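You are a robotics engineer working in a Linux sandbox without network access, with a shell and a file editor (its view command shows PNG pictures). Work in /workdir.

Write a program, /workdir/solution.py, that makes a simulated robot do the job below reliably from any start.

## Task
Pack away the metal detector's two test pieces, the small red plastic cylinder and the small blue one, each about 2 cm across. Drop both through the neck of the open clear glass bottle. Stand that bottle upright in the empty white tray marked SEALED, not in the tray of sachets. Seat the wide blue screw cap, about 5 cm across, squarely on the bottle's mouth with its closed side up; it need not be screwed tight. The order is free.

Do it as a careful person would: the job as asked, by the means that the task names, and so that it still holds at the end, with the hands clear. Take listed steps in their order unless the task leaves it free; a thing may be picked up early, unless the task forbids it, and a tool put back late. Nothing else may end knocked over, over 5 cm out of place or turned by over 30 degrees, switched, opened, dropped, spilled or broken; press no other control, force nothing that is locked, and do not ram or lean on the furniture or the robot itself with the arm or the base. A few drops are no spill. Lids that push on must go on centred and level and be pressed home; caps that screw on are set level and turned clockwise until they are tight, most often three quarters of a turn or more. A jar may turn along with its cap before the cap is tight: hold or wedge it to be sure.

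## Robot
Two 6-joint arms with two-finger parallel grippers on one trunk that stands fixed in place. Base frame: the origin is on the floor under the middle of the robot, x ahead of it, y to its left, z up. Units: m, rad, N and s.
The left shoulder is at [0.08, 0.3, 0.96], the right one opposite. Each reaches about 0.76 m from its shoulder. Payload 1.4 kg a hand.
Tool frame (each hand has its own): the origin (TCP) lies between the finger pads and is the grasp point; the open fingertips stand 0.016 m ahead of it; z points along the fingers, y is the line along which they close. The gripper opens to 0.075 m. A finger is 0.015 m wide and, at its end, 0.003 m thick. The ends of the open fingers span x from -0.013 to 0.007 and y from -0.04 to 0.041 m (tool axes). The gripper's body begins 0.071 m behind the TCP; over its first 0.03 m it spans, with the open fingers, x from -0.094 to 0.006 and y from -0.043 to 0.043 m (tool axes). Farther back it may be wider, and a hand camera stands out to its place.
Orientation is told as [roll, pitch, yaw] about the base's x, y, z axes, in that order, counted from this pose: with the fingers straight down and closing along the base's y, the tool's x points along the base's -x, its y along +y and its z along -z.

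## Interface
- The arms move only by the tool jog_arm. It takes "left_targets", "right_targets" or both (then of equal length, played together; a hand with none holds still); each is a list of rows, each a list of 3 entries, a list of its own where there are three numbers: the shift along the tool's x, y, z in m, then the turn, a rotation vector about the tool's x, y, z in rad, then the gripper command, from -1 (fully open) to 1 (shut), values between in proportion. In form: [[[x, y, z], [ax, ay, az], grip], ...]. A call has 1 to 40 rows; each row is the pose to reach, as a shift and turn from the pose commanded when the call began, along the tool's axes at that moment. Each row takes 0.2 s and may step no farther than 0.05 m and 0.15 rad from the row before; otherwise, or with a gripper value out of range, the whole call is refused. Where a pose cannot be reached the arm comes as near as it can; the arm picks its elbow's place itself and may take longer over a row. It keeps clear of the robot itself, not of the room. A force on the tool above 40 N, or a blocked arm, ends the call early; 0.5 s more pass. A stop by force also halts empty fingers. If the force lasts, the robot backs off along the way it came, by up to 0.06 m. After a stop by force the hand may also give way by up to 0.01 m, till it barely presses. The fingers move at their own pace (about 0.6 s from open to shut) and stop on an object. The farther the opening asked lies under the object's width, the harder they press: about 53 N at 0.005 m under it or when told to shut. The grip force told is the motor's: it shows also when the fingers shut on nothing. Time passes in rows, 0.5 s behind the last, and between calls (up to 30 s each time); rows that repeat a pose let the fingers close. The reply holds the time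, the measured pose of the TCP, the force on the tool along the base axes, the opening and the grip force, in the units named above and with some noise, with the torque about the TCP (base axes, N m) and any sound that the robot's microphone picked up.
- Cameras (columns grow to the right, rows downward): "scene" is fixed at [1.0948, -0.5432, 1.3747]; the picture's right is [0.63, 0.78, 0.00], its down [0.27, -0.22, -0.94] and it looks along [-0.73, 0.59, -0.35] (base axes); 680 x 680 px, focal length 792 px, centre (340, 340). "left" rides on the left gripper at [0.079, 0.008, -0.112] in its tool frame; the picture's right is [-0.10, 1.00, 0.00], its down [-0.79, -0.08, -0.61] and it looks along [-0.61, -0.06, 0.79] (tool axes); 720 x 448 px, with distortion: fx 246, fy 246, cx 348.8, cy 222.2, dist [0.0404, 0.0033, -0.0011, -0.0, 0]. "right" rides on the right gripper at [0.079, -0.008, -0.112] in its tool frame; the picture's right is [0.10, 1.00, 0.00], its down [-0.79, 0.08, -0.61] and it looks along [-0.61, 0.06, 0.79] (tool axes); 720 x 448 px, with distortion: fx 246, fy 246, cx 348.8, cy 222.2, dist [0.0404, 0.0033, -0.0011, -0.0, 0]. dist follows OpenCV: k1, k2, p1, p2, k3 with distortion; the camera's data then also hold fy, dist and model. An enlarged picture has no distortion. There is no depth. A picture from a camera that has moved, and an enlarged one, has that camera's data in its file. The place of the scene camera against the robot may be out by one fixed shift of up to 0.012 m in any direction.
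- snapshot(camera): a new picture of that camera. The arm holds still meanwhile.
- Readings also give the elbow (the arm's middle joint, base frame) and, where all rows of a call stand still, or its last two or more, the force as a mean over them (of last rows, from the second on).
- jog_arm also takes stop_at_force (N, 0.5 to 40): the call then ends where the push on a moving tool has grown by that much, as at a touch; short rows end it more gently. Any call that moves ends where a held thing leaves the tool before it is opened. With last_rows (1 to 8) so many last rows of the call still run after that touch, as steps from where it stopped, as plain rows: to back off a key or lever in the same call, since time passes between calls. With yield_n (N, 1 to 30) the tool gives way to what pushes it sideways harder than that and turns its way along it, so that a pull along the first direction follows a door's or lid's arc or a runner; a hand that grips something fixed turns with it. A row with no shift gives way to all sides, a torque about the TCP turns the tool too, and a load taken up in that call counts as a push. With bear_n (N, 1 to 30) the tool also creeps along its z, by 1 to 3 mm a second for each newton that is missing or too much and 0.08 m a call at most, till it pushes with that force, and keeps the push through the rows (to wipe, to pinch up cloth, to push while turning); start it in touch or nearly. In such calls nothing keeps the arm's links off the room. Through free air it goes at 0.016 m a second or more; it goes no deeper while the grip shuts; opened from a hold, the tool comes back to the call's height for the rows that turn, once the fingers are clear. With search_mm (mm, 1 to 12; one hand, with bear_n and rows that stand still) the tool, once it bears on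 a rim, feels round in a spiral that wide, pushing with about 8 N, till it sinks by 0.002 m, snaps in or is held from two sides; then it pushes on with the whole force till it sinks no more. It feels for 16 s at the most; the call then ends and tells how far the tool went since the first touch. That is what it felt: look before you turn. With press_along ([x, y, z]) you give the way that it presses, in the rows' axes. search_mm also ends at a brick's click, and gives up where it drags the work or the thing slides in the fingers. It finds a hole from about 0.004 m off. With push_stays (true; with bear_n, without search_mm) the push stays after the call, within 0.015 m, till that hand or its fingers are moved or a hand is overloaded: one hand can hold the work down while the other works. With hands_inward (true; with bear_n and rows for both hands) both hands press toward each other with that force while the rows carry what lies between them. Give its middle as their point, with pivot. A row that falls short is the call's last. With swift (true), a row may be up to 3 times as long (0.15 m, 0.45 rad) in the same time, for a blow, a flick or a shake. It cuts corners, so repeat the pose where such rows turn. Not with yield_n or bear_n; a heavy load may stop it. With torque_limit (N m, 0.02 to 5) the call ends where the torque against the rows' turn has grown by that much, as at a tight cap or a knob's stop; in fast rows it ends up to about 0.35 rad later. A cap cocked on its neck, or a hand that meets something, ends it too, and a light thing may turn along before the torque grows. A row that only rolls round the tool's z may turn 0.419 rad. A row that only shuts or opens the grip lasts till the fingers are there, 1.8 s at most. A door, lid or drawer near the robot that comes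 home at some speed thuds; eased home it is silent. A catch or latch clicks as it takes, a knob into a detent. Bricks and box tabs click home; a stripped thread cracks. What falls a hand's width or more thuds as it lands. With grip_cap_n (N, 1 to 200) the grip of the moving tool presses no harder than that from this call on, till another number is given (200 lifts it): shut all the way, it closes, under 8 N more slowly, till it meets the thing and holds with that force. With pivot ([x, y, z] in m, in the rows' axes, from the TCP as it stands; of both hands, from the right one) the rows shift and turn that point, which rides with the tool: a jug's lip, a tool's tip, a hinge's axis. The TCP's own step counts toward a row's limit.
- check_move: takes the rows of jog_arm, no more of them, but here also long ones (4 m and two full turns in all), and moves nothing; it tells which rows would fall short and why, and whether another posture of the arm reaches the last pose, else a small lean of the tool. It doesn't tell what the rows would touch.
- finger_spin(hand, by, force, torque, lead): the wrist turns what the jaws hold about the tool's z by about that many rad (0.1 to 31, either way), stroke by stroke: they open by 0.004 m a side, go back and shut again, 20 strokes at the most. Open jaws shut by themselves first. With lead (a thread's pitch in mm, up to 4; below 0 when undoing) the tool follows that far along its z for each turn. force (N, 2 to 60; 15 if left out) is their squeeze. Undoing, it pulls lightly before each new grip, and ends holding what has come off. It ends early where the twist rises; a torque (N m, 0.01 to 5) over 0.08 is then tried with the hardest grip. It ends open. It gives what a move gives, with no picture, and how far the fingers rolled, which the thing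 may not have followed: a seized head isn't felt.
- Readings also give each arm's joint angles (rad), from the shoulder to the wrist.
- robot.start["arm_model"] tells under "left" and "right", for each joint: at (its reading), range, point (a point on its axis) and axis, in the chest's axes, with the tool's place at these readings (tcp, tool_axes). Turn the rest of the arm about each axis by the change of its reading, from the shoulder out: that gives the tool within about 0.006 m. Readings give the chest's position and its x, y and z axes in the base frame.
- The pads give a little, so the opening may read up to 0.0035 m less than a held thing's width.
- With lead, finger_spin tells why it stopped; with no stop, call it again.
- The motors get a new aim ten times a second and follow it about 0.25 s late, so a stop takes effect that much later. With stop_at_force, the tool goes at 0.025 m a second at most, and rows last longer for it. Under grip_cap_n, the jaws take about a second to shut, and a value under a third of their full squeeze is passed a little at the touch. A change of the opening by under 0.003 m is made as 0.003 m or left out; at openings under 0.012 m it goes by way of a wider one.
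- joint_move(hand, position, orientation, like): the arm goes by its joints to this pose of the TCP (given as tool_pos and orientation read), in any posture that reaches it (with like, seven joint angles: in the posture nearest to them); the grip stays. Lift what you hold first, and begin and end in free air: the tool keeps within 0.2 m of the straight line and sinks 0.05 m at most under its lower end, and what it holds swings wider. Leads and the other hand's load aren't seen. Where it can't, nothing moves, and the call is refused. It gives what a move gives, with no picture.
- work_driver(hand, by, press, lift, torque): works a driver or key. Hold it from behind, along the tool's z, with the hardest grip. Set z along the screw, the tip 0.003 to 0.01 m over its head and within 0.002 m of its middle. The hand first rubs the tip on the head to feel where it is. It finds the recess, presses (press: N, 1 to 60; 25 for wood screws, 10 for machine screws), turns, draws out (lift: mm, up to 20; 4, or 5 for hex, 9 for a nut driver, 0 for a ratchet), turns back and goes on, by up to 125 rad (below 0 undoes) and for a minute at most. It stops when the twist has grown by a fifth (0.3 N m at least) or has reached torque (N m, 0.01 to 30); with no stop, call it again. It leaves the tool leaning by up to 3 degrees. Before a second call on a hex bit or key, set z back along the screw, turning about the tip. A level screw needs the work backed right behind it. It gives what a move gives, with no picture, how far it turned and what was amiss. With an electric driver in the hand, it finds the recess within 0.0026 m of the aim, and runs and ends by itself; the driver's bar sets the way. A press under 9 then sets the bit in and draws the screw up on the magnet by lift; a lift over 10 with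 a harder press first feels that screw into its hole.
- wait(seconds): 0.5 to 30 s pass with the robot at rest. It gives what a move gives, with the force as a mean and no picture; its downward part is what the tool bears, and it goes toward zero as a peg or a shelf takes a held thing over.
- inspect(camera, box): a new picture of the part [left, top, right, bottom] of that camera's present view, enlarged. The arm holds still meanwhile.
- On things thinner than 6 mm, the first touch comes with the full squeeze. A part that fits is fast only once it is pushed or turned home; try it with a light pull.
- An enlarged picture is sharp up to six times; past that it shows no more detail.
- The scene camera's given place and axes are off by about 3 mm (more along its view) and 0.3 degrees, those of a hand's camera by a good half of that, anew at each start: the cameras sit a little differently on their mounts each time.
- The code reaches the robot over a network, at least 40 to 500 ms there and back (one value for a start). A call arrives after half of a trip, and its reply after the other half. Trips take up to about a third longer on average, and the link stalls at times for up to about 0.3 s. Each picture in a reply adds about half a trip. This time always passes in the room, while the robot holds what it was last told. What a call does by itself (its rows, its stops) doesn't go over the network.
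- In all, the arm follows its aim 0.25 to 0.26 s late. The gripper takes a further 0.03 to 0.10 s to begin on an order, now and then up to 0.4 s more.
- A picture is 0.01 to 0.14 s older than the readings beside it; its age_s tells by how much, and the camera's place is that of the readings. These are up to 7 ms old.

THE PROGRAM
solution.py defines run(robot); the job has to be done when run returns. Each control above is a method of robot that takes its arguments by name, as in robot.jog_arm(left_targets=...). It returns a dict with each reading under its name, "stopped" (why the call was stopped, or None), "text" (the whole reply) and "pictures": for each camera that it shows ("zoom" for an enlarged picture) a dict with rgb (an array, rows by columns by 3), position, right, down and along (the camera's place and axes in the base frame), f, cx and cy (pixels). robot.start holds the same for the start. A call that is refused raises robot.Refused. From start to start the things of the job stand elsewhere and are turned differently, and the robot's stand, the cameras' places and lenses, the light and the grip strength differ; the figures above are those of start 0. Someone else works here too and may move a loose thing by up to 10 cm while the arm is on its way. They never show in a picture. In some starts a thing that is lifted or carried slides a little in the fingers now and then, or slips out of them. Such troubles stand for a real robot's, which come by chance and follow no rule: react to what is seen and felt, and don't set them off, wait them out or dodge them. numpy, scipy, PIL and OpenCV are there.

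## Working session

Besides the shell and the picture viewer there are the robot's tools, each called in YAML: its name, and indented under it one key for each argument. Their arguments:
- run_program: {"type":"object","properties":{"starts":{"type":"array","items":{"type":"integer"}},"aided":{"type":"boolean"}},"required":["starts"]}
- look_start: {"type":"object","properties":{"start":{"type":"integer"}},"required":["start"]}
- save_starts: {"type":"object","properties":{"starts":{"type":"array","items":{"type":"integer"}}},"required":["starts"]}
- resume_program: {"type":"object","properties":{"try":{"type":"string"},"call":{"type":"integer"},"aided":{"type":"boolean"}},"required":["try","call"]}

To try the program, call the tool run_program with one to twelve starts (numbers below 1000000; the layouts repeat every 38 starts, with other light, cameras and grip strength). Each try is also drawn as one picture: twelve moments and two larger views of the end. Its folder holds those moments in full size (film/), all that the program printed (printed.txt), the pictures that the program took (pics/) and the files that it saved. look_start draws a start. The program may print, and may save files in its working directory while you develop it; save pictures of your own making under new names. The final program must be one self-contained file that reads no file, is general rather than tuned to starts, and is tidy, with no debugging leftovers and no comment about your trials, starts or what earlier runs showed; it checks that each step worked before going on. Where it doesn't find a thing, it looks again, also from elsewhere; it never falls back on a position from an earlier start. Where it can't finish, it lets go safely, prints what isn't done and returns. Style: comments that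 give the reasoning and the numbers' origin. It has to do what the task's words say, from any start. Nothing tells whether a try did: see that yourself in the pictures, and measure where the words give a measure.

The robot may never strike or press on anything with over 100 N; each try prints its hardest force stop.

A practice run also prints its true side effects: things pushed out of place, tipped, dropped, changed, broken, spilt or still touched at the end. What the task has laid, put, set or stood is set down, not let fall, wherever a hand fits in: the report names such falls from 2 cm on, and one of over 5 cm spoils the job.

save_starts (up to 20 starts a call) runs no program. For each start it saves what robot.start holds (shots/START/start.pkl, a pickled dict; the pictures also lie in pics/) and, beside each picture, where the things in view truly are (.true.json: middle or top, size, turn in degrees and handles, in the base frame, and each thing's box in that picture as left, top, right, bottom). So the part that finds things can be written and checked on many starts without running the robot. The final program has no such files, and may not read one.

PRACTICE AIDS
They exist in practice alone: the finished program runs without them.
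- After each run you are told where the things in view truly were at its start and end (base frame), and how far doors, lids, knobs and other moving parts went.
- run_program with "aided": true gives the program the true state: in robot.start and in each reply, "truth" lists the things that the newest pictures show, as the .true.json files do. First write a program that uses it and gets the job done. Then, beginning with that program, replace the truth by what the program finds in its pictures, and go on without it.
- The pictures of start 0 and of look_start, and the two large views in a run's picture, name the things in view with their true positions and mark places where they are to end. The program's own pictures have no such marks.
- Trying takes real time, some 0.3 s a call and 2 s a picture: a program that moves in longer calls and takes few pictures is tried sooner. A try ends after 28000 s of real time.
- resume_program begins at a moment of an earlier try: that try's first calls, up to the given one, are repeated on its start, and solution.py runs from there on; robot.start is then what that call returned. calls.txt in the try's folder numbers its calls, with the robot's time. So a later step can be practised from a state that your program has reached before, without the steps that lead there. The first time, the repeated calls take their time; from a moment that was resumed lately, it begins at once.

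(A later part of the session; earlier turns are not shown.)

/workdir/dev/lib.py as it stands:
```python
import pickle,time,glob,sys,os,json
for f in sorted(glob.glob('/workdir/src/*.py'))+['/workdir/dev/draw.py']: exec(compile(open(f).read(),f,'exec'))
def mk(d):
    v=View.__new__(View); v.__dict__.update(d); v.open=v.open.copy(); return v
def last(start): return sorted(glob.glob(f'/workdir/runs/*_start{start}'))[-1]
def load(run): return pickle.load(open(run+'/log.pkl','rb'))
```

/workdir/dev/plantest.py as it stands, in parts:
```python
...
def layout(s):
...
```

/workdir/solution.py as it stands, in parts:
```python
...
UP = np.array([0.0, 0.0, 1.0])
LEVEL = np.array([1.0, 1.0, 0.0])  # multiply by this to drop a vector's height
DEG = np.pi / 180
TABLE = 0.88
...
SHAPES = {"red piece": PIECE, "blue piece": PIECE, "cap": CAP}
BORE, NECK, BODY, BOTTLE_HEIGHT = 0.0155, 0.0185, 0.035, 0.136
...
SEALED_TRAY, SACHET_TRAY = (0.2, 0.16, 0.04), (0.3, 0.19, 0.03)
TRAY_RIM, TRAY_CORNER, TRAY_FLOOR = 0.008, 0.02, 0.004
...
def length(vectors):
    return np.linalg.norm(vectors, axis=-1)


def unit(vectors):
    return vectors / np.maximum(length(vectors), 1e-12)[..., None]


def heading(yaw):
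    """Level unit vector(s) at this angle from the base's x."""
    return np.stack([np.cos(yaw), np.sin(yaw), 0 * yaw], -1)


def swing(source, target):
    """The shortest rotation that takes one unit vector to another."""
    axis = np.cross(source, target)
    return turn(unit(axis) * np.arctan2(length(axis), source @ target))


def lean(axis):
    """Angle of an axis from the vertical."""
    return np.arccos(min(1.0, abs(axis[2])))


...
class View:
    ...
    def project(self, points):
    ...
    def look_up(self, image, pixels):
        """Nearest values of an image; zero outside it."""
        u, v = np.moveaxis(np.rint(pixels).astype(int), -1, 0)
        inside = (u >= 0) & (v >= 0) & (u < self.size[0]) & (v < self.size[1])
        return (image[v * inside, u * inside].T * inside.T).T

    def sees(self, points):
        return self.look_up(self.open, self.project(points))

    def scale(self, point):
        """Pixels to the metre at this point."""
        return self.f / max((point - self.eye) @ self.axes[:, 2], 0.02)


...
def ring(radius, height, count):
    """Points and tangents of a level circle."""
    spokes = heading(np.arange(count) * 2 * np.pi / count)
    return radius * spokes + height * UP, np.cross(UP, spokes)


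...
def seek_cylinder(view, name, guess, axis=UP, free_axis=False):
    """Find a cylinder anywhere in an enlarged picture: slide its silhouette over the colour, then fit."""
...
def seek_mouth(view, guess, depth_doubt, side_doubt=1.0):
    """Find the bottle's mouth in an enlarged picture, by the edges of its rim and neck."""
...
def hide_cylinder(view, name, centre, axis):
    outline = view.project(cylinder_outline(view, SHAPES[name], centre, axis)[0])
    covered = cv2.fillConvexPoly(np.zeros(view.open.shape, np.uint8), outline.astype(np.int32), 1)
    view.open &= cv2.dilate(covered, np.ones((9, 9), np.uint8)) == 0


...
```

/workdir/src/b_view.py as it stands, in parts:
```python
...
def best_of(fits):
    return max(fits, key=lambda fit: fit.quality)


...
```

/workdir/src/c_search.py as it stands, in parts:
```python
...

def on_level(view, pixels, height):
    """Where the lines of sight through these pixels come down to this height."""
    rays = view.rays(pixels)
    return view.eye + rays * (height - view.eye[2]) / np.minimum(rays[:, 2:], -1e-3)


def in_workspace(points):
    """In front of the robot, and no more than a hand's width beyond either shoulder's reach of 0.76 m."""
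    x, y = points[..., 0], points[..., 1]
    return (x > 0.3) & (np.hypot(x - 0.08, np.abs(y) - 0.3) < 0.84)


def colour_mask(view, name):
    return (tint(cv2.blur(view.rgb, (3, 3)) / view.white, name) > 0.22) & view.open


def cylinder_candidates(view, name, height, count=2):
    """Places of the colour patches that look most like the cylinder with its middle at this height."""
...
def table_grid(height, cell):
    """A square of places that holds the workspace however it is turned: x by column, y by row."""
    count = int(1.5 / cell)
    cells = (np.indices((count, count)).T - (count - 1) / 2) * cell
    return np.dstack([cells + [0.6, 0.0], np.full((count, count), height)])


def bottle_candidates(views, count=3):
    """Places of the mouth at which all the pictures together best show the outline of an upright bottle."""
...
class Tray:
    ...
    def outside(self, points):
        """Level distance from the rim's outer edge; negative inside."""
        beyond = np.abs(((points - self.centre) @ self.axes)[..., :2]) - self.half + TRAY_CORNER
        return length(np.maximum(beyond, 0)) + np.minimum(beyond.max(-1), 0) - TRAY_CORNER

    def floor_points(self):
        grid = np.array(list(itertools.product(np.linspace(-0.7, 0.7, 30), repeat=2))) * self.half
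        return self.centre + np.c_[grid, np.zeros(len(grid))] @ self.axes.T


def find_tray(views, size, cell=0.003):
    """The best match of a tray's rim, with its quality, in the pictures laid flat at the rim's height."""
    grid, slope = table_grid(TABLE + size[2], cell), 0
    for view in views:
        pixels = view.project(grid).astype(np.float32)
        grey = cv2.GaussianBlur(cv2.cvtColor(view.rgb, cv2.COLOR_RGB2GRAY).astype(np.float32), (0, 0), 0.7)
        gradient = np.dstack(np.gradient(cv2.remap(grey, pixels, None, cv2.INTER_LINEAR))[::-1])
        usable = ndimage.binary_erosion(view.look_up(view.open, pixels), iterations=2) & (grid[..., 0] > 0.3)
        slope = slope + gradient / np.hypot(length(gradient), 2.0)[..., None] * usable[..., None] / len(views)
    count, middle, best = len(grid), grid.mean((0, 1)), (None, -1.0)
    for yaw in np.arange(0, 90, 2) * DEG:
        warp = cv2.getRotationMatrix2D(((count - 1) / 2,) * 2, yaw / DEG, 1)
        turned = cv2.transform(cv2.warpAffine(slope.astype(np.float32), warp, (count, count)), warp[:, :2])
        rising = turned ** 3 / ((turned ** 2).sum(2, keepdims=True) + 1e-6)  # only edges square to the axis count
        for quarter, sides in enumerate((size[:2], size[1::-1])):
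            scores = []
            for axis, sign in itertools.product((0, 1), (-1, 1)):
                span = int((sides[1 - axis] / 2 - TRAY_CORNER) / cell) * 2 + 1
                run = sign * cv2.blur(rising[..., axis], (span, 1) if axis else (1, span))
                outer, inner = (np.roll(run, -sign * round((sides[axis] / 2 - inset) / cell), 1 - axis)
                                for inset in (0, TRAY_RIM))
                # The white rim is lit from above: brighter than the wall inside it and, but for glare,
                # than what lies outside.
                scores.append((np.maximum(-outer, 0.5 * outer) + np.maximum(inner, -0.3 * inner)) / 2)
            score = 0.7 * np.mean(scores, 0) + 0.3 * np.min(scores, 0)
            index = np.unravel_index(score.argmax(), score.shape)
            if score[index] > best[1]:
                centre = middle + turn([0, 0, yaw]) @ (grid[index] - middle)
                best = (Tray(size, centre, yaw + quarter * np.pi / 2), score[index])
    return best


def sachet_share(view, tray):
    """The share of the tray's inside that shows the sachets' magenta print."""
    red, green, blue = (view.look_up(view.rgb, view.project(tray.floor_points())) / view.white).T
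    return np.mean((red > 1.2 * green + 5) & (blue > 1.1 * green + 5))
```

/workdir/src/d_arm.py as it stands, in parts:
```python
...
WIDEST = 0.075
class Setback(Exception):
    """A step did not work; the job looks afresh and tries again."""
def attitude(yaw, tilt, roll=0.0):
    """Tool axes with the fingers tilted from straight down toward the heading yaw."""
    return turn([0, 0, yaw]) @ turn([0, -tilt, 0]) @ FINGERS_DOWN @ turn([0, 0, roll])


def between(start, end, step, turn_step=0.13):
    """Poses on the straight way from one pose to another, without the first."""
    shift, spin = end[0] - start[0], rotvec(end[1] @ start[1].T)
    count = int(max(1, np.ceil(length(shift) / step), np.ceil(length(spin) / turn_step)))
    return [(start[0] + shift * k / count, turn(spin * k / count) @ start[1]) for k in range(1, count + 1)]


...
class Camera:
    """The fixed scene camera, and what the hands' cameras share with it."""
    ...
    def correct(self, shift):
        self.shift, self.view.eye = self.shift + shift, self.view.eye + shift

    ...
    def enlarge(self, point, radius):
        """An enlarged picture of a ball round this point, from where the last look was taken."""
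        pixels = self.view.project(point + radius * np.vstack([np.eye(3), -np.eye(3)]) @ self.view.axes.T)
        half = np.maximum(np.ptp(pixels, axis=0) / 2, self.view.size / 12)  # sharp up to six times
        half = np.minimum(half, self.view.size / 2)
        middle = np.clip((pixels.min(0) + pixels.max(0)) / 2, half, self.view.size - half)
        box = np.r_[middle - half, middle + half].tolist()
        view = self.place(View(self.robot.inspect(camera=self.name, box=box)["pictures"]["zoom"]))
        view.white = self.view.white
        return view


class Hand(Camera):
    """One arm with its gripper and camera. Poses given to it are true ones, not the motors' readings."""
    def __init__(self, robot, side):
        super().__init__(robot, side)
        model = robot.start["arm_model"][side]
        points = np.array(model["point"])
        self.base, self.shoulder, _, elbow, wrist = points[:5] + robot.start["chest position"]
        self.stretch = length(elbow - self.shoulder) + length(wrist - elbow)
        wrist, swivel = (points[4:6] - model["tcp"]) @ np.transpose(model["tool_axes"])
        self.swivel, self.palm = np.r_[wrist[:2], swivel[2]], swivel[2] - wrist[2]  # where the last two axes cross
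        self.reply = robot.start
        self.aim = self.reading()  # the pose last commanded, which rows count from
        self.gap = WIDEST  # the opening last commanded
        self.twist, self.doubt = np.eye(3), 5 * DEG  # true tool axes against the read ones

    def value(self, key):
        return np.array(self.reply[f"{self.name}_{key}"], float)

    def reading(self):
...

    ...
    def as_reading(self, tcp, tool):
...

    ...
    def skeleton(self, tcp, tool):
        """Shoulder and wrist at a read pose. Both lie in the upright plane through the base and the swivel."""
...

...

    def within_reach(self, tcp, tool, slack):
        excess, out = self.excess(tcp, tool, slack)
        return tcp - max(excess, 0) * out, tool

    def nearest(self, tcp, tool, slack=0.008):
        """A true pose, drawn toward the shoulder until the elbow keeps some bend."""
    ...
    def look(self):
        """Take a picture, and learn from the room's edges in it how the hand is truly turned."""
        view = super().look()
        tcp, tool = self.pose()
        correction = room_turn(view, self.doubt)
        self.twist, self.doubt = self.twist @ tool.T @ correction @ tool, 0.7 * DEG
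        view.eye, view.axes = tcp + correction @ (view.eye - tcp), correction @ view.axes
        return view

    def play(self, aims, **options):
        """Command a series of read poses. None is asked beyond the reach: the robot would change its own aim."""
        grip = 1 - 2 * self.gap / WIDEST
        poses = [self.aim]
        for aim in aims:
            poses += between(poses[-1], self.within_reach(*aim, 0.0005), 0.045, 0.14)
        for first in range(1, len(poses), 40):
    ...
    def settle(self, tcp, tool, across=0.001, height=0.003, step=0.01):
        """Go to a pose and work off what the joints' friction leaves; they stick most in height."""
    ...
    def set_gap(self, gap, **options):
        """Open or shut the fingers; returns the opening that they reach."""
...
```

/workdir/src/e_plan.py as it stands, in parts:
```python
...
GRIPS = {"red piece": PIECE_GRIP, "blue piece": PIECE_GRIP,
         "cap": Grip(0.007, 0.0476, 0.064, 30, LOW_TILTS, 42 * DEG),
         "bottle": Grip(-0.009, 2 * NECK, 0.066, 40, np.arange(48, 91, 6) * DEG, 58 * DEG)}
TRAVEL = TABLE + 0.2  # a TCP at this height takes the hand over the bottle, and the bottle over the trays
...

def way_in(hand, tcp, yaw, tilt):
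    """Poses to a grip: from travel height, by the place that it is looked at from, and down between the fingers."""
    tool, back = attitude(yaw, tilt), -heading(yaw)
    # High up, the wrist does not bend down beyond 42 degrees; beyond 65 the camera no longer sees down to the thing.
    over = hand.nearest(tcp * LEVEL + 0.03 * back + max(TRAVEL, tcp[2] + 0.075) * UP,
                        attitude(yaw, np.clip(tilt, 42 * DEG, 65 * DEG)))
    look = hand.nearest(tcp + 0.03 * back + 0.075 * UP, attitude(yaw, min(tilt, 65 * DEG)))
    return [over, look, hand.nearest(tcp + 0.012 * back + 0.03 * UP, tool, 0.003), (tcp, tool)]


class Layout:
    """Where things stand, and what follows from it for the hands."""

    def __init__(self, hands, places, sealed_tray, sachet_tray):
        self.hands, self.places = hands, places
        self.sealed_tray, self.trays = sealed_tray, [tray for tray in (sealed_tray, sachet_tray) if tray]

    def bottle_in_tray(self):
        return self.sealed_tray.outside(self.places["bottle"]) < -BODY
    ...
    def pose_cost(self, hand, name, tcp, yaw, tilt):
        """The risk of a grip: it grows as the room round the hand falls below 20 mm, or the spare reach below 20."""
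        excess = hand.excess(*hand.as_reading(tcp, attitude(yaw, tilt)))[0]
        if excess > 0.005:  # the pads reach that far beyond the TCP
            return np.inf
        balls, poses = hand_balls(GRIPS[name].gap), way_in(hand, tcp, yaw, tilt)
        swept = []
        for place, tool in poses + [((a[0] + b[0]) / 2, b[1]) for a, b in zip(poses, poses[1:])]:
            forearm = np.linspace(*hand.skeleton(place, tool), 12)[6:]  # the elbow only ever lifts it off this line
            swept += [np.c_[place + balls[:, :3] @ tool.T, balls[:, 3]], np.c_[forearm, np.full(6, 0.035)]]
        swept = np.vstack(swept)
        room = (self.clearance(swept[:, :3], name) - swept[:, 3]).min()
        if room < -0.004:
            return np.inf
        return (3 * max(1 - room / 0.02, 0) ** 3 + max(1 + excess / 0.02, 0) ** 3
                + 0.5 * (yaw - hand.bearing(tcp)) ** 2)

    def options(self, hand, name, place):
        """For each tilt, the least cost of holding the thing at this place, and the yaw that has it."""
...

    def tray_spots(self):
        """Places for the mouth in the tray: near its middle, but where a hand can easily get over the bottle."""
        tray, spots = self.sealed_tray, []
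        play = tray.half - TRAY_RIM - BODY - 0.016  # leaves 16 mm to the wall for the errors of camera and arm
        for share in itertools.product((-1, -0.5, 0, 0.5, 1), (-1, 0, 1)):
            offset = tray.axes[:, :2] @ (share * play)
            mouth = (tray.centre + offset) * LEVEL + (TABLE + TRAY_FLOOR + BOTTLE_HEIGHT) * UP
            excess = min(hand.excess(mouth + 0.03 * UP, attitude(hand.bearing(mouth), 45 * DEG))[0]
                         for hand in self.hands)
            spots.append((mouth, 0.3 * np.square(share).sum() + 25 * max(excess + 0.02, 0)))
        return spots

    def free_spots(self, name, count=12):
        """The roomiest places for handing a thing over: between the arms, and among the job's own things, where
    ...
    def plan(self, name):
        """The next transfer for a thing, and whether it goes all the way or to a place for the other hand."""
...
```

```bash
cd /workdir && python3 - <<'E'
s=open('src/d_arm.py').read()
s=s.replace('''        wrist, swivel = (points[4:6]''','''        # How far the hand bends down from the forearm's line, with the fifth reading at the end of its range.
        self.flex = (np.arccos(unit(wrist - elbow) @ model["tool_axes"][2]) + model["range"][4][1] - model["at"][4])
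        wrist, swivel = (points[4:6]''')
s=s.replace('''    def within_reach(''','''    def wrist_allows(self, tcp, tool):
        """Whether the wrist bends far enough for a read pose. Upper arm and forearm are nearly equally long."""
        shoulder, wrist = self.skeleton(tcp, tool)
        span, palm = wrist - shoulder, tcp + tool @ self.swivel - wrist
        forearm = np.arcsin(unit(span)[2]) - np.arccos(min(length(span) / self.stretch, 1))
        return forearm - np.arctan2(palm[2], palm @ unit(span * LEVEL)) < self.flex - 0.07

    def within_reach(''')
s=s.replace('''        view.eye, view.axes = tcp + correction @ (view.eye - tcp), correction @ view.axes
        return view
''','''        view.eye, view.axes = tcp + correction @ (view.eye - tcp), correction @ view.axes
        self.mount = (view.eye - tcp) @ correction @ tool, (correction @ tool).T @ view.axes
        return view

    def enlarge(self, point, radius):
        tcp, tool = self.pose()
        self.view.eye, self.view.axes = tcp + tool @ self.mount[0], tool @ self.mount[1]
        return super().enlarge(point, radius)
''')
s=s.replace('''        self.twist, self.doubt = np.eye(3), 5 * DEG  # true tool axes against the read ones
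''','''        self.twist, self.doubt = np.eye(3), 5 * DEG  # true tool axes against the read ones
        self.mount = None  # the camera's place and axes on the tool
''')
s=s.replace(", from where the last look was taken","")
s+='''
    def lower(self, tcp):
        """Sink to a place in short steps, or until something bears the load. Returns the height that is left.

        The force reading is too rough for a light touch. A touch shows in the soft arm staying behind its aim.
        """
        goal, lags = tcp - self.shift, []
        for _ in range(20):
            place = self.reading()[0]
            lags.append(place[2] - self.aim[0][2])
            if place[2] < goal[2] + 0.001 or lags[-1] > min(lags) + 0.01:
                break
            self.play([(self.aim[0] - 0.004 * UP + 0.5 * (goal - place) * LEVEL, self.aim[1])])
        note('lower', np.round(np.array(lags) * 1e3, 1), (place - goal) * 1e3)  #DEV
        if lags[-1] > min(lags) + 0.006:  # take the pressure off, or the hand would dive as it opens
            self.play([(self.aim[0] + (lags[-1] - min(lags) - 0.004) * UP, self.aim[1])])
        return place[2] - goal[2]

    def holds(self):
        """Shut fingers that stay more than 15 mm apart have something between them."""
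        return self.gap == 0 and self.value("opening") > 0.015
'''
open('src/d_arm.py','w').write(s)
s=open('src/e_plan.py').read()
a=s.index("def way_in"); b=s.index("class Layout")
s=s[:a]+'''def way_down(hand, tcp, yaw, tilt, laden=False):
    """Four poses: at travel height, where the thing is looked at, just over it, and at it.

    A load goes straight down. An empty hand comes a little from behind, and tilts to 65 degrees at most until
    it has looked: beyond that its camera no longer sees down to the thing.
    """
    back, high_tilt = (np.zeros(3), tilt) if laden else (-heading(yaw), min(tilt, 65 * DEG))
    way = []
    for rise, behind, start, slack in ((max(TRAVEL - tcp[2], 0.07), 0.03, high_tilt, 0.008),
                                       (0.07, 0.03, high_tilt, 0.008), (0.03, 0.012, tilt, 0.003)):
        for raised in start + np.arange(0, 30, 4) * DEG:  # high up, the wrist does not bend as far down
            pose = hand.nearest(tcp + behind * back + rise * UP, attitude(yaw, raised), slack)
            if hand.wrist_allows(*hand.as_reading(*pose)):
                break
        way.append(pose)
    return way + [(tcp, attitude(yaw, tilt))]


'''+s[b:]
s=s.replace("way_in(","way_down(")
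s=s.replace('''        excess = hand.excess(*hand.as_reading(tcp, attitude(yaw, tilt)))[0]
        if excess > 0.005:  # the pads reach that far beyond the TCP''','''        pose = hand.as_reading(tcp, attitude(yaw, tilt))
        excess = hand.excess(*pose)[0]
        if excess > 0.005 or not hand.wrist_allows(*pose):  # the pads reach that far beyond the TCP''')
s=s.replace("room < -0.004","room < -0.006")
s=s.replace('''    def tray_spots(''','''    def redirect(self, name, transfer, goals):
        """The best of some other goals for a thing that is in the hand already."""
        row = list(GRIPS[name].tilts).index(transfer.tilt)
        choices = [transfer._replace(cost=np.inf)]
        for goal, goal_cost in goals:
            cost, yaw = self.options(transfer.hand, name, goal)[row]
            choices.append(transfer._replace(cost=cost + goal_cost, goal=goal, goal_yaw=yaw))
        return min(choices, key=lambda choice: choice.cost)

    def tray_spots(''')
open('src/e_plan.py','w').write(s)
E
sed -i 's/way_in/way_down/g' dev/plantest.py
cat > src/f_job.py <<'E'


# ---------------------------------------------------------------- surveying

# Poses from which the left hand overlooks the table (TCP, yaw, tilt, roll); the right one's mirror them. Rolled
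# on its side, a hand looks steeply down, so that the glass stands out against the bare table.
LOOKOUTS = (((0.44, 0.2, 1.26), -0.05, 52 * DEG, 1.8), ((0.36, 0.23, 1.13), -0.35, 38 * DEG, 0.0),
            ((0.38, 0.13, 1.27), 0.1, 54 * DEG, 1.6), ((0.46, 0.32, 1.24), -0.3, 54 * DEG, 1.8))
PIECES = ("red piece", "blue piece")
# Least quality of a fit. A clear cylinder gives about 0.9 and a clear bottle 0.6; clutter half as much.
SURE, LIKELY, BOTTLE_LIKELY = 0.8, 0.55, 0.42


def standing_height(name):
    return TABLE + SHAPES[name][-1][1]


def sight(camera, name, height, free_axis=False):
    """A cylinder at about this height, as one camera sees it; or None."""
    for guess in cylinder_candidates(camera.view, name, height):
        fit = seek_cylinder(camera.enlarge(guess, 0.04), name, guess, free_axis=free_axis)
        if fit.quality > LIKELY and abs(fit.centre[2] - height) < 0.03:
            return fit
    return None


def register(sightings):
    """Shift the cameras so that they agree on the things that stand on the table ({camera: {name: centre}}).

    A thing's size gives its distance, and so the camera's true height; level, the cameras meet at their mean.
    """
    sightings = {camera: seen for camera, seen in sightings.items() if seen}
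    moves = {camera: np.zeros(3) for camera in sightings}
    for _ in range(5 if sightings else 0):
        places = {name: np.mean([seen[name] + moves[camera] for camera, seen in sightings.items() if name in seen], 0)
                  for name in set().union(*sightings.values())}
        moves = {camera: np.median([places[name] * LEVEL + standing_height(name) * UP - centre
                                    for name, centre in seen.items()], 0) for camera, seen in sightings.items()}
    return moves


def find_bottle(cameras):
    """The mouth of the upright bottle, confirmed in an enlarged picture; or None."""
    for guess in bottle_candidates([camera.view for camera in cameras]):
        for camera in sorted(cameras, key=lambda camera: unit(guess - camera.view.eye)[2]):  # steepest view first
            if camera.view.sees(guess):
                fit = seek_mouth(camera.enlarge(guess - 0.015 * UP, 0.05), guess, 0.015, 0.015)
                note('bottle', camera.name, guess, fit)  #DEV
                if fit.quality > BOTTLE_LIKELY and abs(fit.centre[2] - guess[2]) < 0.015:
                    return (fit.centre + guess) / 2
    return None


def shows_inside(camera, name, mouth):
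    """Whether a piece's colour shows through the glass, low in the bottle."""
    bottom = mouth + (0.025 - BOTTLE_HEIGHT) * UP
    if not camera.view.sees(bottom):
        return False
    view = camera.enlarge(bottom, 0.06)
    space = view.project(bottom + np.vstack([ring(BODY, height, 24)[0] for height in (-0.022, 0.025)]))
    inside = cv2.fillConvexPoly(np.zeros(view.open.shape, np.uint8), cv2.convexHull(space.astype(np.int32)), 1)
    area = (colour_mask(view, name) & (inside > 0)).sum() / view.scale(bottom) ** 2
    note('inside', name, camera.name, area / (0.024 * 0.022))  #DEV
    return area > 0.2 * 0.024 * 0.022  # the label or the other piece may hide most of it


# ---------------------------------------------------------------- the job

class Job:
    def __init__(self, robot):
        self.hands = [Hand(robot, side) for side in ("left", "right")]
        self.cameras = self.hands + [Camera(robot, "scene")]
        self.posts = {}  # the lookout at which a hand stands
        self.post_shifts = {}  # a hand's shift at each lookout
        self.released, self.packed = set(), set()  # things let go over the mouth; things seen in their place
        self.layout = None

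    def unfold(self):
        """The hands start at the table's height just before its edge: draw them back, then up."""
        for hand in self.hands:
            x, y, z = hand.pose()[0]
            hand.move((np.array([min(x, 0.33), y, z + 0.05]), attitude(0, 0.05)),
                      (np.array([0.32, y, 1.02]), attitude(0, 0.35)),
                      (np.array([0.36, y, 1.12]), attitude(0, 45 * DEG)))

    def go_to_lookout(self, hand, post):
        if self.posts.get(hand) != post:
            (x, y, z), yaw, tilt, roll = LOOKOUTS[post]
            side = np.sign(hand.base[1])
            pose = np.array([x, side * y, z]), attitude(side * yaw, tilt, side * roll)
            hand.gap = WIDEST
            hand.play(between(hand.aim, pose, 0.03) + [pose])
            hand.shift = self.post_shifts.get((hand, post), hand.shift)
            self.posts[hand] = post

    def survey(self):
        """Find everything; what one pair of lookouts does not show is sought from the next."""
        for post in range(len(LOOKOUTS)):
            missing = self.survey_from(post)
            note('survey', post, missing, self.layout and self.layout.places, [c.shift for c in self.cameras])  #DEV
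            if not missing:
                return
        raise Setback("cannot find the " + " or the ".join(missing))

    def survey_from(self, post):
        for hand in self.hands:
            self.go_to_lookout(hand, post)
        views = [camera.look() for camera in self.cameras]
        wanted = [name for name in SHAPES if name not in self.packed]
        fits = {camera: {name: fit for name in wanted if (fit := sight(camera, name, standing_height(name)))}
                for camera in self.cameras}
        moves = register({camera: {name: fit.centre for name, fit in seen.items()
                                   if fit.quality > SURE and name not in self.released}
                          for camera, seen in fits.items()})
        for camera, move in moves.items():
            camera.correct(move)
            self.post_shifts[camera, post] = camera.shift
        places = {}
        for name in wanted:
            seen = [own[name]._replace(centre=own[name].centre + moves.get(camera, 0))
                    for camera, own in fits.items() if name in own]
            if seen:
                places[name] = best_of(seen).centre

        sealed, sachets = find_trays(views)
        if sealed is None:
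            return ["empty tray"]
        for name, place in places.items():
            place[2] = standing_height(name) + TRAY_FLOOR * (sealed.outside(place) < 0)
        cap = self.cap_on_bottle() if "cap" in self.released and "cap" not in places else None
        mouth = cap.centre.copy() if cap else find_bottle(self.cameras)
        if mouth is None:
            return ["bottle"]
        mouth[2] = TABLE + BOTTLE_HEIGHT + TRAY_FLOOR * (sealed.outside(mouth) < 0)
        if cap:
            # Seated, the cap's middle is 3 mm under the rim. Caught on the rim, it is 13 mm over it, or leans.
            note('cap', cap, mouth)  #DEV
            if cap.centre[2] < mouth[2] + 0.003 and lean(cap.axis) < 6 * DEG:
                self.packed.add("cap")
            else:
                places["cap"] = cap.centre
        for name in self.released.intersection(PIECES) - self.packed:
            if name not in places or length((places[name] - mouth) * LEVEL) < BODY:
                places.pop(name, None)
                if any(shows_inside(camera, name, mouth) for camera in self.cameras):
                    self.packed.add(name)
        self.layout = Layout(self.hands, {**places, "bottle": mouth}, sealed, sachets)
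        return [name for name in SHAPES if name not in places and name not in self.packed]

    def cap_on_bottle(self):
        fits = [fit for camera in self.cameras if (fit := sight(camera, "cap", TABLE + BOTTLE_HEIGHT, True))]
        if not fits:
            return None
        fits = [fit for fit in fits if fit.quality > best_of(fits).quality - 0.15]
        return Fit(*(np.median(values, 0) for values in zip(*fits)))

    def pick(self, name, transfer):
        hand, grip, place = transfer.hand, GRIPS[name], self.layout.places[name]
        self.posts.pop(hand, None)
        hand.gap = grip.gap
        target = hand, place + grip.rise * UP, transfer.pick_yaw, transfer.tilt
        over, look, _, _ = way_down(*target)
        hand.move(over)
        hand.move(look, look, step=0.02)
        # Seen from close by, in nearly the posture of the grip, the thing shows the arm's error, and whether it is
        # still there.
        hand.look()
        if name == "bottle":
            fit = seek_mouth(hand.enlarge(place - 0.012 * UP, 0.05), place, 0.018, 0.02)
        else:
            fit = seek_cylinder(hand.enlarge(place, 0.045), name, place)
        note('close', name, hand.name, transfer.tilt / DEG, (fit.centre - place) * 1e3, fit.quality)  #DEV
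        if fit.quality < (BOTTLE_LIKELY if name == "bottle" else LIKELY) or length(fit.centre - place) > 0.022:
            raise Setback(f"the {name} is not where it was")
        hand.correct(place - fit.centre)
        _, _, near, at = way_down(*target)
        hand.settle(*near, across=0.002)
        hand.settle(*at, across=0.0015, height=0.002)
        opening = hand.set_gap(0, grip_cap_n=grip.force)
        note('grip', name, opening, (hand.pose()[0] - at[0]) * 1e3, hand.shift * 1e3)  #DEV
        if not -0.006 < opening - grip.width < 0.003:  # the pads give by up to 3.5 mm
            hand.set_gap(grip.gap)
            raise Setback(f"the fingers did not close on the {name}")
        self.rise(hand)

    def rise(self, hand):
        """Up to travel height, by the way that leads down to where the hand is."""
        tcp, tool = hand.pose()
        if tcp[2] < TRAVEL - 0.01:
            fingers = tool[:, 2]
            way = way_down(hand, tcp, np.arctan2(fingers[1], fingers[0]), np.arccos(-fingers[2]), hand.holds())
            hand.move(way[2], step=0.01)
            hand.move(way[1], way[0], step=0.02)

    def carry(self, name, transfer):
        """To travel height over the goal. Returns the way down from there."""
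        hand = transfer.hand
        way = way_down(hand, transfer.goal + GRIPS[name].rise * UP, transfer.goal_yaw, transfer.tilt, laden=True)
        hand.move(way[0], step=0.02)
        if not hand.holds():
            raise Setback(f"the {name} slipped out of the fingers")
        return way

    def set_down(self, name, transfer):
        hand = transfer.hand
        _, look, near, (tcp, tool) = self.carry(name, transfer)
        hand.move(look, near, step=0.015)
        hand.settle(tcp + 0.015 * UP, tool, across=0.003, height=0.005)
        # The arm's height is known to about 5 mm; the thing touches down on the way to 8 mm under its place.
        if hand.lower(tcp - 0.008 * UP) > 0.028:
            raise Setback(f"the {name} came down on something")
        hand.set_gap(GRIPS[name].gap)
        self.rise(hand)

    def stand_in_tray(self, transfer):
        """Before the bottle goes down, the other cameras make sure that the tray is still under it."""
        self.carry("bottle", transfer)
        views = [camera.look() for camera in self.cameras if camera is not transfer.hand]
        tray = find_trays(views)[0]
        note('tray', tray and (tray.centre, self.layout.sealed_tray.centre))  #DEV
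        if tray and tray.outside(transfer.goal) > -TRAY_RIM - BODY - 0.008:
            self.layout.sealed_tray = self.layout.trays[0] = tray
            transfer = self.layout.redirect("bottle", transfer, self.layout.tray_spots())
            if transfer.cost == np.inf:
                raise Setback("the tray has been moved out of this hand's reach")
        self.set_down("bottle", transfer)

    def line_up(self, name, transfer):
        """Bring the held thing level and 6 mm over the mouth. Both show in one picture of the hand's camera, so
        neither the arm's errors nor a slide in the fingers matter. Returns the TCP that puts its foot at the rim."""
        hand, half, mouth = transfer.hand, SHAPES[name][-1][1], self.layout.places["bottle"]
        tcp, tool = self.carry(name, transfer)[-1]
        hand.settle(*hand.nearest(tcp + 0.022 * UP, tool, 0.003), across=0.004, height=0.004)
        hand.look()
        offset, axis, doubt = GRIPS[name].rise * UP, UP, 0.02
        for attempt in range(7):
            tcp, now = hand.pose()
            view = hand.enlarge((tcp + mouth) / 2 - 0.005 * UP, 0.04 + doubt)
            view.open[:] = True  # the thing hangs out of the fingers toward the camera
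            held = seek_cylinder(view, name, tcp - offset, axis, free_axis=True)
            hide_cylinder(view, name, held.centre, held.axis)
            rim = seek_mouth(view, mouth, doubt * 0.8, doubt)
            miss = held.centre - half * held.axis - rim.centre
            note('both', name, miss * 1e3, held.axis[:2], held.quality, rim.quality, (rim.centre - mouth) * 1e3, (held.centre - tcp) @ now * 1e3, view=view, fits=(held, rim))  #DEV
            if held.quality < LIKELY or length(held.centre - tcp) > 0.025:
                raise Setback(f"cannot make out the {name} in the fingers")
            if rim.quality < BOTTLE_LIKELY - 0.07:  # part of the rim is hidden
                raise Setback("the bottle is not where it was")
            mouth, offset, axis, doubt = rim.centre, tcp - held.centre, held.axis, 0.006
            # The play is 3.5 mm for a piece in the neck, and about 2 mm for the neck in the cap.
            if length(miss[:2]) < 0.0009 + 0.0001 * attempt and miss[2] < 0.011:
                return tcp - miss
            if attempt == 0:
                righting = swing(axis, UP)
                tool, offset, axis = righting @ now, righting @ offset, UP
            hand.settle(mouth + offset + half * axis + (0.007 if attempt else 0.012) * UP, tool, 0.0007, 0.002)
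        raise Setback(f"cannot line the {name} up with the mouth")

    def drop_in(self, name, transfer):
        hand = transfer.hand
        hand.lower(self.line_up(name, transfer) + 0.001 * UP)
        self.released.add(name)
        hand.set_gap(GRIPS[name].width + 0.01)
        self.rise(hand)

    def seat_cap(self, transfer):
        """The cap is home with its foot 16 mm under the rim. If it stops near the rim, it is lifted off again."""
        hand = transfer.hand
        for _ in range(3):
            if hand.lower(self.line_up("cap", transfer) - 0.015 * UP) < 0.007:
                self.released.add("cap")
                hand.set_gap(GRIPS["cap"].gap)
                return self.rise(hand)
            self.rise(hand)
        raise Setback("the cap catches on the rim")

    def recover(self, name, transfer):
        """After a setback: stand what is still held on a free part of the table, and get clear."""
        hand, source = transfer.hand, self.layout.places[name]
        self.rise(hand)
        if hand.holds():
            back = self.layout.redirect(name, transfer, self.layout.free_spots(name))
            if back.cost == np.inf:
                back = transfer._replace(goal=source, goal_yaw=transfer.pick_yaw)
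            self.set_down(name, back)

    def next_things(self):
        """The bottle goes first: it can only be held by its neck, which the cap covers."""
        if "cap" in self.packed:
            return []
        if not self.layout.bottle_in_tray():
            return ["bottle"]
        return [name for name in PIECES if name not in self.packed] or ["cap"]

    def work(self):
        self.unfold()
        self.survey()
        for _ in range(16):  # four things, each perhaps handed over, and as many tries again
            plans = [(*self.layout.plan(name), name) for name in self.next_things()]
            if not plans:
                return
            transfer, final, name = min(plans, key=lambda plan: plan[0].cost)
            note('plan', name, final, transfer.cost, transfer.goal)  #DEV
            if transfer.cost == np.inf:
                raise Setback(f"neither hand can get at the {name} and take it to its place")
            try:
                self.pick(name, transfer)
                if not final:
                    self.set_down(name, transfer)
                elif name == "bottle":
                    self.stand_in_tray(transfer)
                elif name == "cap":
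                    self.seat_cap(transfer)
                else:
                    self.drop_in(name, transfer)
            except Setback as setback:
                print(f"Trying again: {setback}.")
                note('setback', str(setback))  #DEV
                self.recover(name, transfer)
            self.survey()

    def undone(self):
        steps = [f"the {name} is not in the bottle" for name in PIECES if name not in self.packed]
        if not (self.layout and self.layout.bottle_in_tray()):
            steps.append("the bottle is not in the SEALED tray")
        return steps + ["the cap is not seated"] * ("cap" not in self.packed)


def run(robot):
    job = Job(robot)
    try:
        job.work()
    except (Setback, robot.Refused) as trouble:
        print(f"Giving up: {trouble}.")
    print("Not done: " + "; ".join(job.undone()) + "." if job.undone() else "Done.")
E
python3 - <<'E'
s=open('/workdir/src/c_search.py').read()
a=s.index("def sachet_share")
s=s[:a]+'''def find_trays(views):
    """The empty tray and the tray of sachets, or None for one that does not show. They differ in size and in the
    sachets' magenta print, which covers about a fifth of the full one."""
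    grid, printed = table_grid(TABLE + 0.02, CELL), 0
    for view in views:
        red, green, blue = np.moveaxis(view.look_up(view.rgb, view.project(grid)) / view.white, -1, 0)
        magenta = (red > 1.3 * green + 5) & (blue > 1.15 * green + 5) & (red > 120) & (grid[..., 0] > 0.4)
        printed = np.maximum(printed, ndimage.uniform_filter(magenta.astype(np.float32), int(0.14 / CELL)))
    return find_tray(views, SEALED_TRAY, printed < 0.05), find_tray(views, SACHET_TRAY, printed > 0.03)
'''
s=s.replace("def find_tray(views, size, cell=0.003):","def find_tray(views, size, allowed):")
a=s.index("def find_tray(views"); b=s.index("def find_trays")
t=s[a:b].replace("cell","CELL").replace(", with its quality,","").replace("(None, -1.0)","(None, 0.15)").replace("    return best\n","    return best[0]\n")
t=t.replace("0.3 * np.min(scores, 0)\n","0.3 * np.min(scores, 0)\n            score *= cv2.warpAffine((allowed & in_workspace(grid)).astype(np.uint8), warp, (count, count))\n")
t=t.replace("    return best[0]","    note('trayq', best[1], best[0] and best[0].centre)  #DEV\n    return best[0]")
s=s[:a]+t+s[b:]
a=s.index("\n    def floor_points"); b=s.index("\n\ndef find_tray(")
s=s[:a]+s[b:]
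s=s.replace("\ndef on_level","\nCELL = 0.003  # of the grid on which trays are sought: about a pixel of the lookouts' pictures\n\n\ndef on_level")
open('/workdir/src/c_search.py','w').write(s)
E
cat > dev/devlog.py <<'E'

import pickle, traceback
np.set_printoptions(suppress=True,linewidth=200,precision=3)
LOG=[]; STATE={'calls':0,'t':0,'truth':{}}
def vd(v):
    d=dict(v.__dict__); d['open']=v.open.copy(); return d
def fmt(x):
    if isinstance(x,(float,np.floating)): return '%.3f'%x
    if isinstance(x,np.ndarray): return str(x.round(1 if np.abs(x).max()>1.5 else 4 if x.ndim==0 else 3).tolist()).replace(' ','')
    if isinstance(x,(list,tuple)): return '('+' '.join(map(fmt,x))+')'
    if isinstance(x,dict): return ' '.join(k[:3]+fmt(v) for k,v in x.items())
    return str(x)
def note(tag,*a,view=None,fits=None):
    open('notes.txt','a').write('%d t%.0f %s %s\n'%(STATE['calls'],STATE['t'],tag,' '.join(map(fmt,a))))
    if view is not None: LOG.append((tag,STATE['calls'],a[0],vd(view),[tuple(f) for f in fits or []]))
class Spy:
    def __init__(s,r): s.r=r; s.start=r.start; s.Refused=r.Refused
    def __getattr__(s,k):
        def f(**kw):
            r=getattr(s.r,k)(**kw); STATE['calls']+=1; STATE['t']=r.get('time',STATE['t'])
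            ex=[l for l in r['text'].split('\n') if not l.startswith(('left_','right_','chest','time')) and 'joints allow' not in l]
            if ex and k=='jog_arm': note('TEXT',ex)
            if k=='snapshot':
              for t in r.get('truth',[]):
                if t['name'] in('test piece','cap','lab bottle','tray'):
                    key=(t['name'],tuple(t['centre']),t['tilt'])
                    if key not in STATE['truth']: STATE['truth'][key]=1; note('  TRUE',*key)
            return r
        return f
_run=run
def run(robot):
    try: _run(Spy(robot))
    except Exception: print(traceback.format_exc()[-1500:])
    pickle.dump(LOG,open('log.pkl','wb'))
E
echo 'def note(*a,**k): pass' >> dev/lib.py
cat > build.sh <<'E'
#!/bin/sh
# build.sh [final]
cd /workdir
if [ "$1" = final ]; then cat src/*.py | grep -v '#DEV' > solution.py; else cat src/*.py dev/devlog.py $1 > solution.py; fi
python3 -c "import ast;ast.parse(open('solution.py').read())"
E
chmod +x build.sh; ./build.sh; python3 dev/plantest.py | grep -E "BAD|FAIL|^5|^8|^19"
```

```text
5 bot l t66 y0,0 c0.1 | blu r t47 y0,0 c0.1 | red r t51 y0,0 c0.2 | cap* l t28 y60,0 c2.5 BAD6 | cap r t42 y0,0 c0.0 2.5s
8 bot r t60 y0,0 c0.0 | red r t47 y10,0 c0.2 | blu r t35 y10,0 c2.3 | cap r t47 y0,0 c0.0 3.3s
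19 bot l t72 y0,0 c1.6 | red* l t42 y0,0 c1.7 | red r t51 y0,0 c0.2 | blu* l t59 y0,0 c5.5 | blu r t57 y0,0 c1.1 | cap* l t42 y0,0 c2.9 | cap r t59 y-10,0 c1.2 4.4s
```

run_program:
  starts: [0,2]
  aided: true

```text
start 0: the program ran to its end; ended at 331 s after 261 calls; force stops 0; side effects: lab bottle/cap lies loose on lab bottle, it isn't pressed or screwed on; picture: runs/013_start0/film.png
truly, at the start (base frame, m): test piece middle [0.497, 0.08, 0.891], turned 21.0 degrees; lab bottle middle [0.671, 0.116, 0.948], turned -23.0 degrees; test piece middle [0.584, 0.028, 0.891], turned 2.0 degrees; tray middle [0.498, -0.136, 0.9], turned -160.0 degrees; cap middle [0.48, 0.224, 0.893], turned 90.0 degrees; powder sachet middle [0.479, 0.346, 0.888], turned 89.0 degrees; powder sachet middle [0.477, 0.417, 0.888], turned 88.0 degrees; powder sachet middle [0.477, 0.417, 0.896], turned 87.0 degrees; powder sachet middle [0.477, 0.484, 0.888], turned 93.0 degrees; powder sachet middle [0.477, 0.484, 0.896], turned 90.0 degrees; desiccant canister middle [0.529, -0.431, 0.894], turned 80.0 degrees; tray middle [0.52, 0.45, 0.895], turned -90.0 degrees; powder sachet middle [0.564, 0.346, 0.896], turned 92.0 degrees; desiccant canister middle [0.528, -0.472, 0.894], turned -72.0 degrees; desiccant dish middle [0.55, -0.45, 0.891], turned 90.0 degrees; powder sachet middle [0.565, 0.415, 0.888], turned 89.0 degrees
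truly, at the end (base frame, m): lab bottle middle [0.496, -0.131, 0.952], turned -51.0 degrees; tray middle [0.498, -0.136, 0.9], turned -160.0 degrees; cap middle [0.48, 0.224, 0.893], turned 90.0 degrees; powder sachet middle [0.479, 0.346, 0.888], turned 89.0 degrees; powder sachet middle [0.564, 0.346, 0.896], turned 92.0 degrees; status sign middle [0.7, -0.226, 0.917], turned 90.0 degrees; desiccant canister middle [0.529, -0.431, 0.894], turned 80.0 degrees; powder sachet middle [0.564, 0.346, 0.888], turned 92.0 degrees; powder sachet middle [0.477, 0.417, 0.896], turned 87.0 degrees; desiccant canister middle [0.571, -0.431, 0.894], turned 66.0 degrees
truly, parts that move: metal detector reject flap turns from 0 (shut) to 50 (open) degrees: -0 at the start, -0 to -0 on the way, -0 at the end; metal detector main switch turns from 0 (shut) to 90 (open) degrees: 0 at the start, 0 to 0 on the way, 0 at the end
Trying again: the left arm stopped: out of reach.
Trying again: the right arm stopped: out of reach.
Trying again: the right arm stopped: out of reach.
Trying again: the right arm stopped: out of reach.
Trying again: the right arm stopped: out of reach.
Trying again: the right arm stopped: out of reach.
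Trying again: the right arm stopped: out of reach.
Trying again: the right arm stopped: out of reach.
Trying again: the right arm stopped: out of reach.
Trying again: the right arm stopped: out of reach.
Trying again: the right arm stopped: out of reach.
Trying again: the right arm stopped: out of reach.
Trying again: the right arm stopped: out of reach.
Trying again: the right arm stopped: out of reach.
Not done: the cap is not seated.

start 2: the program ran to its end; ended at 213 s after 189 calls; force stops 0; side effects: lab bottle/cap lies loose on lab bottle, it isn't pressed or screwed on; picture: runs/013_start2/film.png
truly, at the start (base frame, m): test piece middle [0.454, 0.016, 0.891], turned 94.0 degrees; lab bottle middle [0.635, 0.14, 0.948], turned 97.0 degrees; test piece middle [0.443, 0.11, 0.891], turned -45.0 degrees; tray middle [0.494, -0.157, 0.9], turned 2.0 degrees; cap middle [0.48, 0.169, 0.893], turned 90.0 degrees; powder sachet middle [0.479, 0.446, 0.888], turned 89.0 degrees; desiccant canister middle [0.529, -0.331, 0.894], turned 80.0 degrees; desiccant dish middle [0.55, -0.35, 0.891], turned 90.0 degrees; desiccant canister middle [0.571, -0.331, 0.894], turned 66.0 degrees; powder sachet middle [0.477, 0.517, 0.888], turned 88.0 degrees; powder sachet middle [0.477, 0.517, 0.896], turned 87.0 degrees; powder sachet middle [0.564, 0.446, 0.888], turned 92.0 degrees; powder sachet middle [0.564, 0.446, 0.896], turned 92.0 degrees; pill bottle middle [0.53, -0.53, 0.929], turned 46.0 degrees; tray middle [0.52, 0.55, 0.895], turned -90.0 degrees; powder sachet middle [0.477, 0.584, 0.888], turned 93.0 degrees
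truly, at the end (base frame, m): lab bottle middle [0.499, -0.157, 0.952], turned 65.0 degrees; tray middle [0.494, -0.157, 0.9], turned 2.0 degrees; cap middle [0.48, 0.169, 0.893], turned 90.0 degrees; desiccant canister middle [0.529, -0.331, 0.894], turned 80.0 degrees; desiccant canister middle [0.571, -0.331, 0.894], turned 66.0 degrees; desiccant canister middle [0.528, -0.372, 0.894], turned -72.0 degrees; desiccant dish middle [0.55, -0.35, 0.891], turned 90.0 degrees; desiccant canister middle [0.571, -0.371, 0.894], turned -154.0 degrees; powder sachet middle [0.479, 0.446, 0.888], turned 89.0 degrees; powder sachet middle [0.564, 0.446, 0.896], turned 92.0 degrees
truly, parts that move: metal detector reject flap turns from 0 (shut) to 50 (open) degrees: -0 at the start, -0 to -0 on the way, -0 at the end; metal detector main switch turns from 0 (shut) to 90 (open) degrees: 0 at the start, 0 to 0 on the way, 0 at the end; metal detector reset button slides from 0 (shut) to 3 (open) mm: -0 at the start, -0 to -0 on the way, -0 at the end
Giving up: neither hand can get at the blue piece and take it to its place.
Not done: the blue piece is not in the bottle; the cap is not seated.
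```

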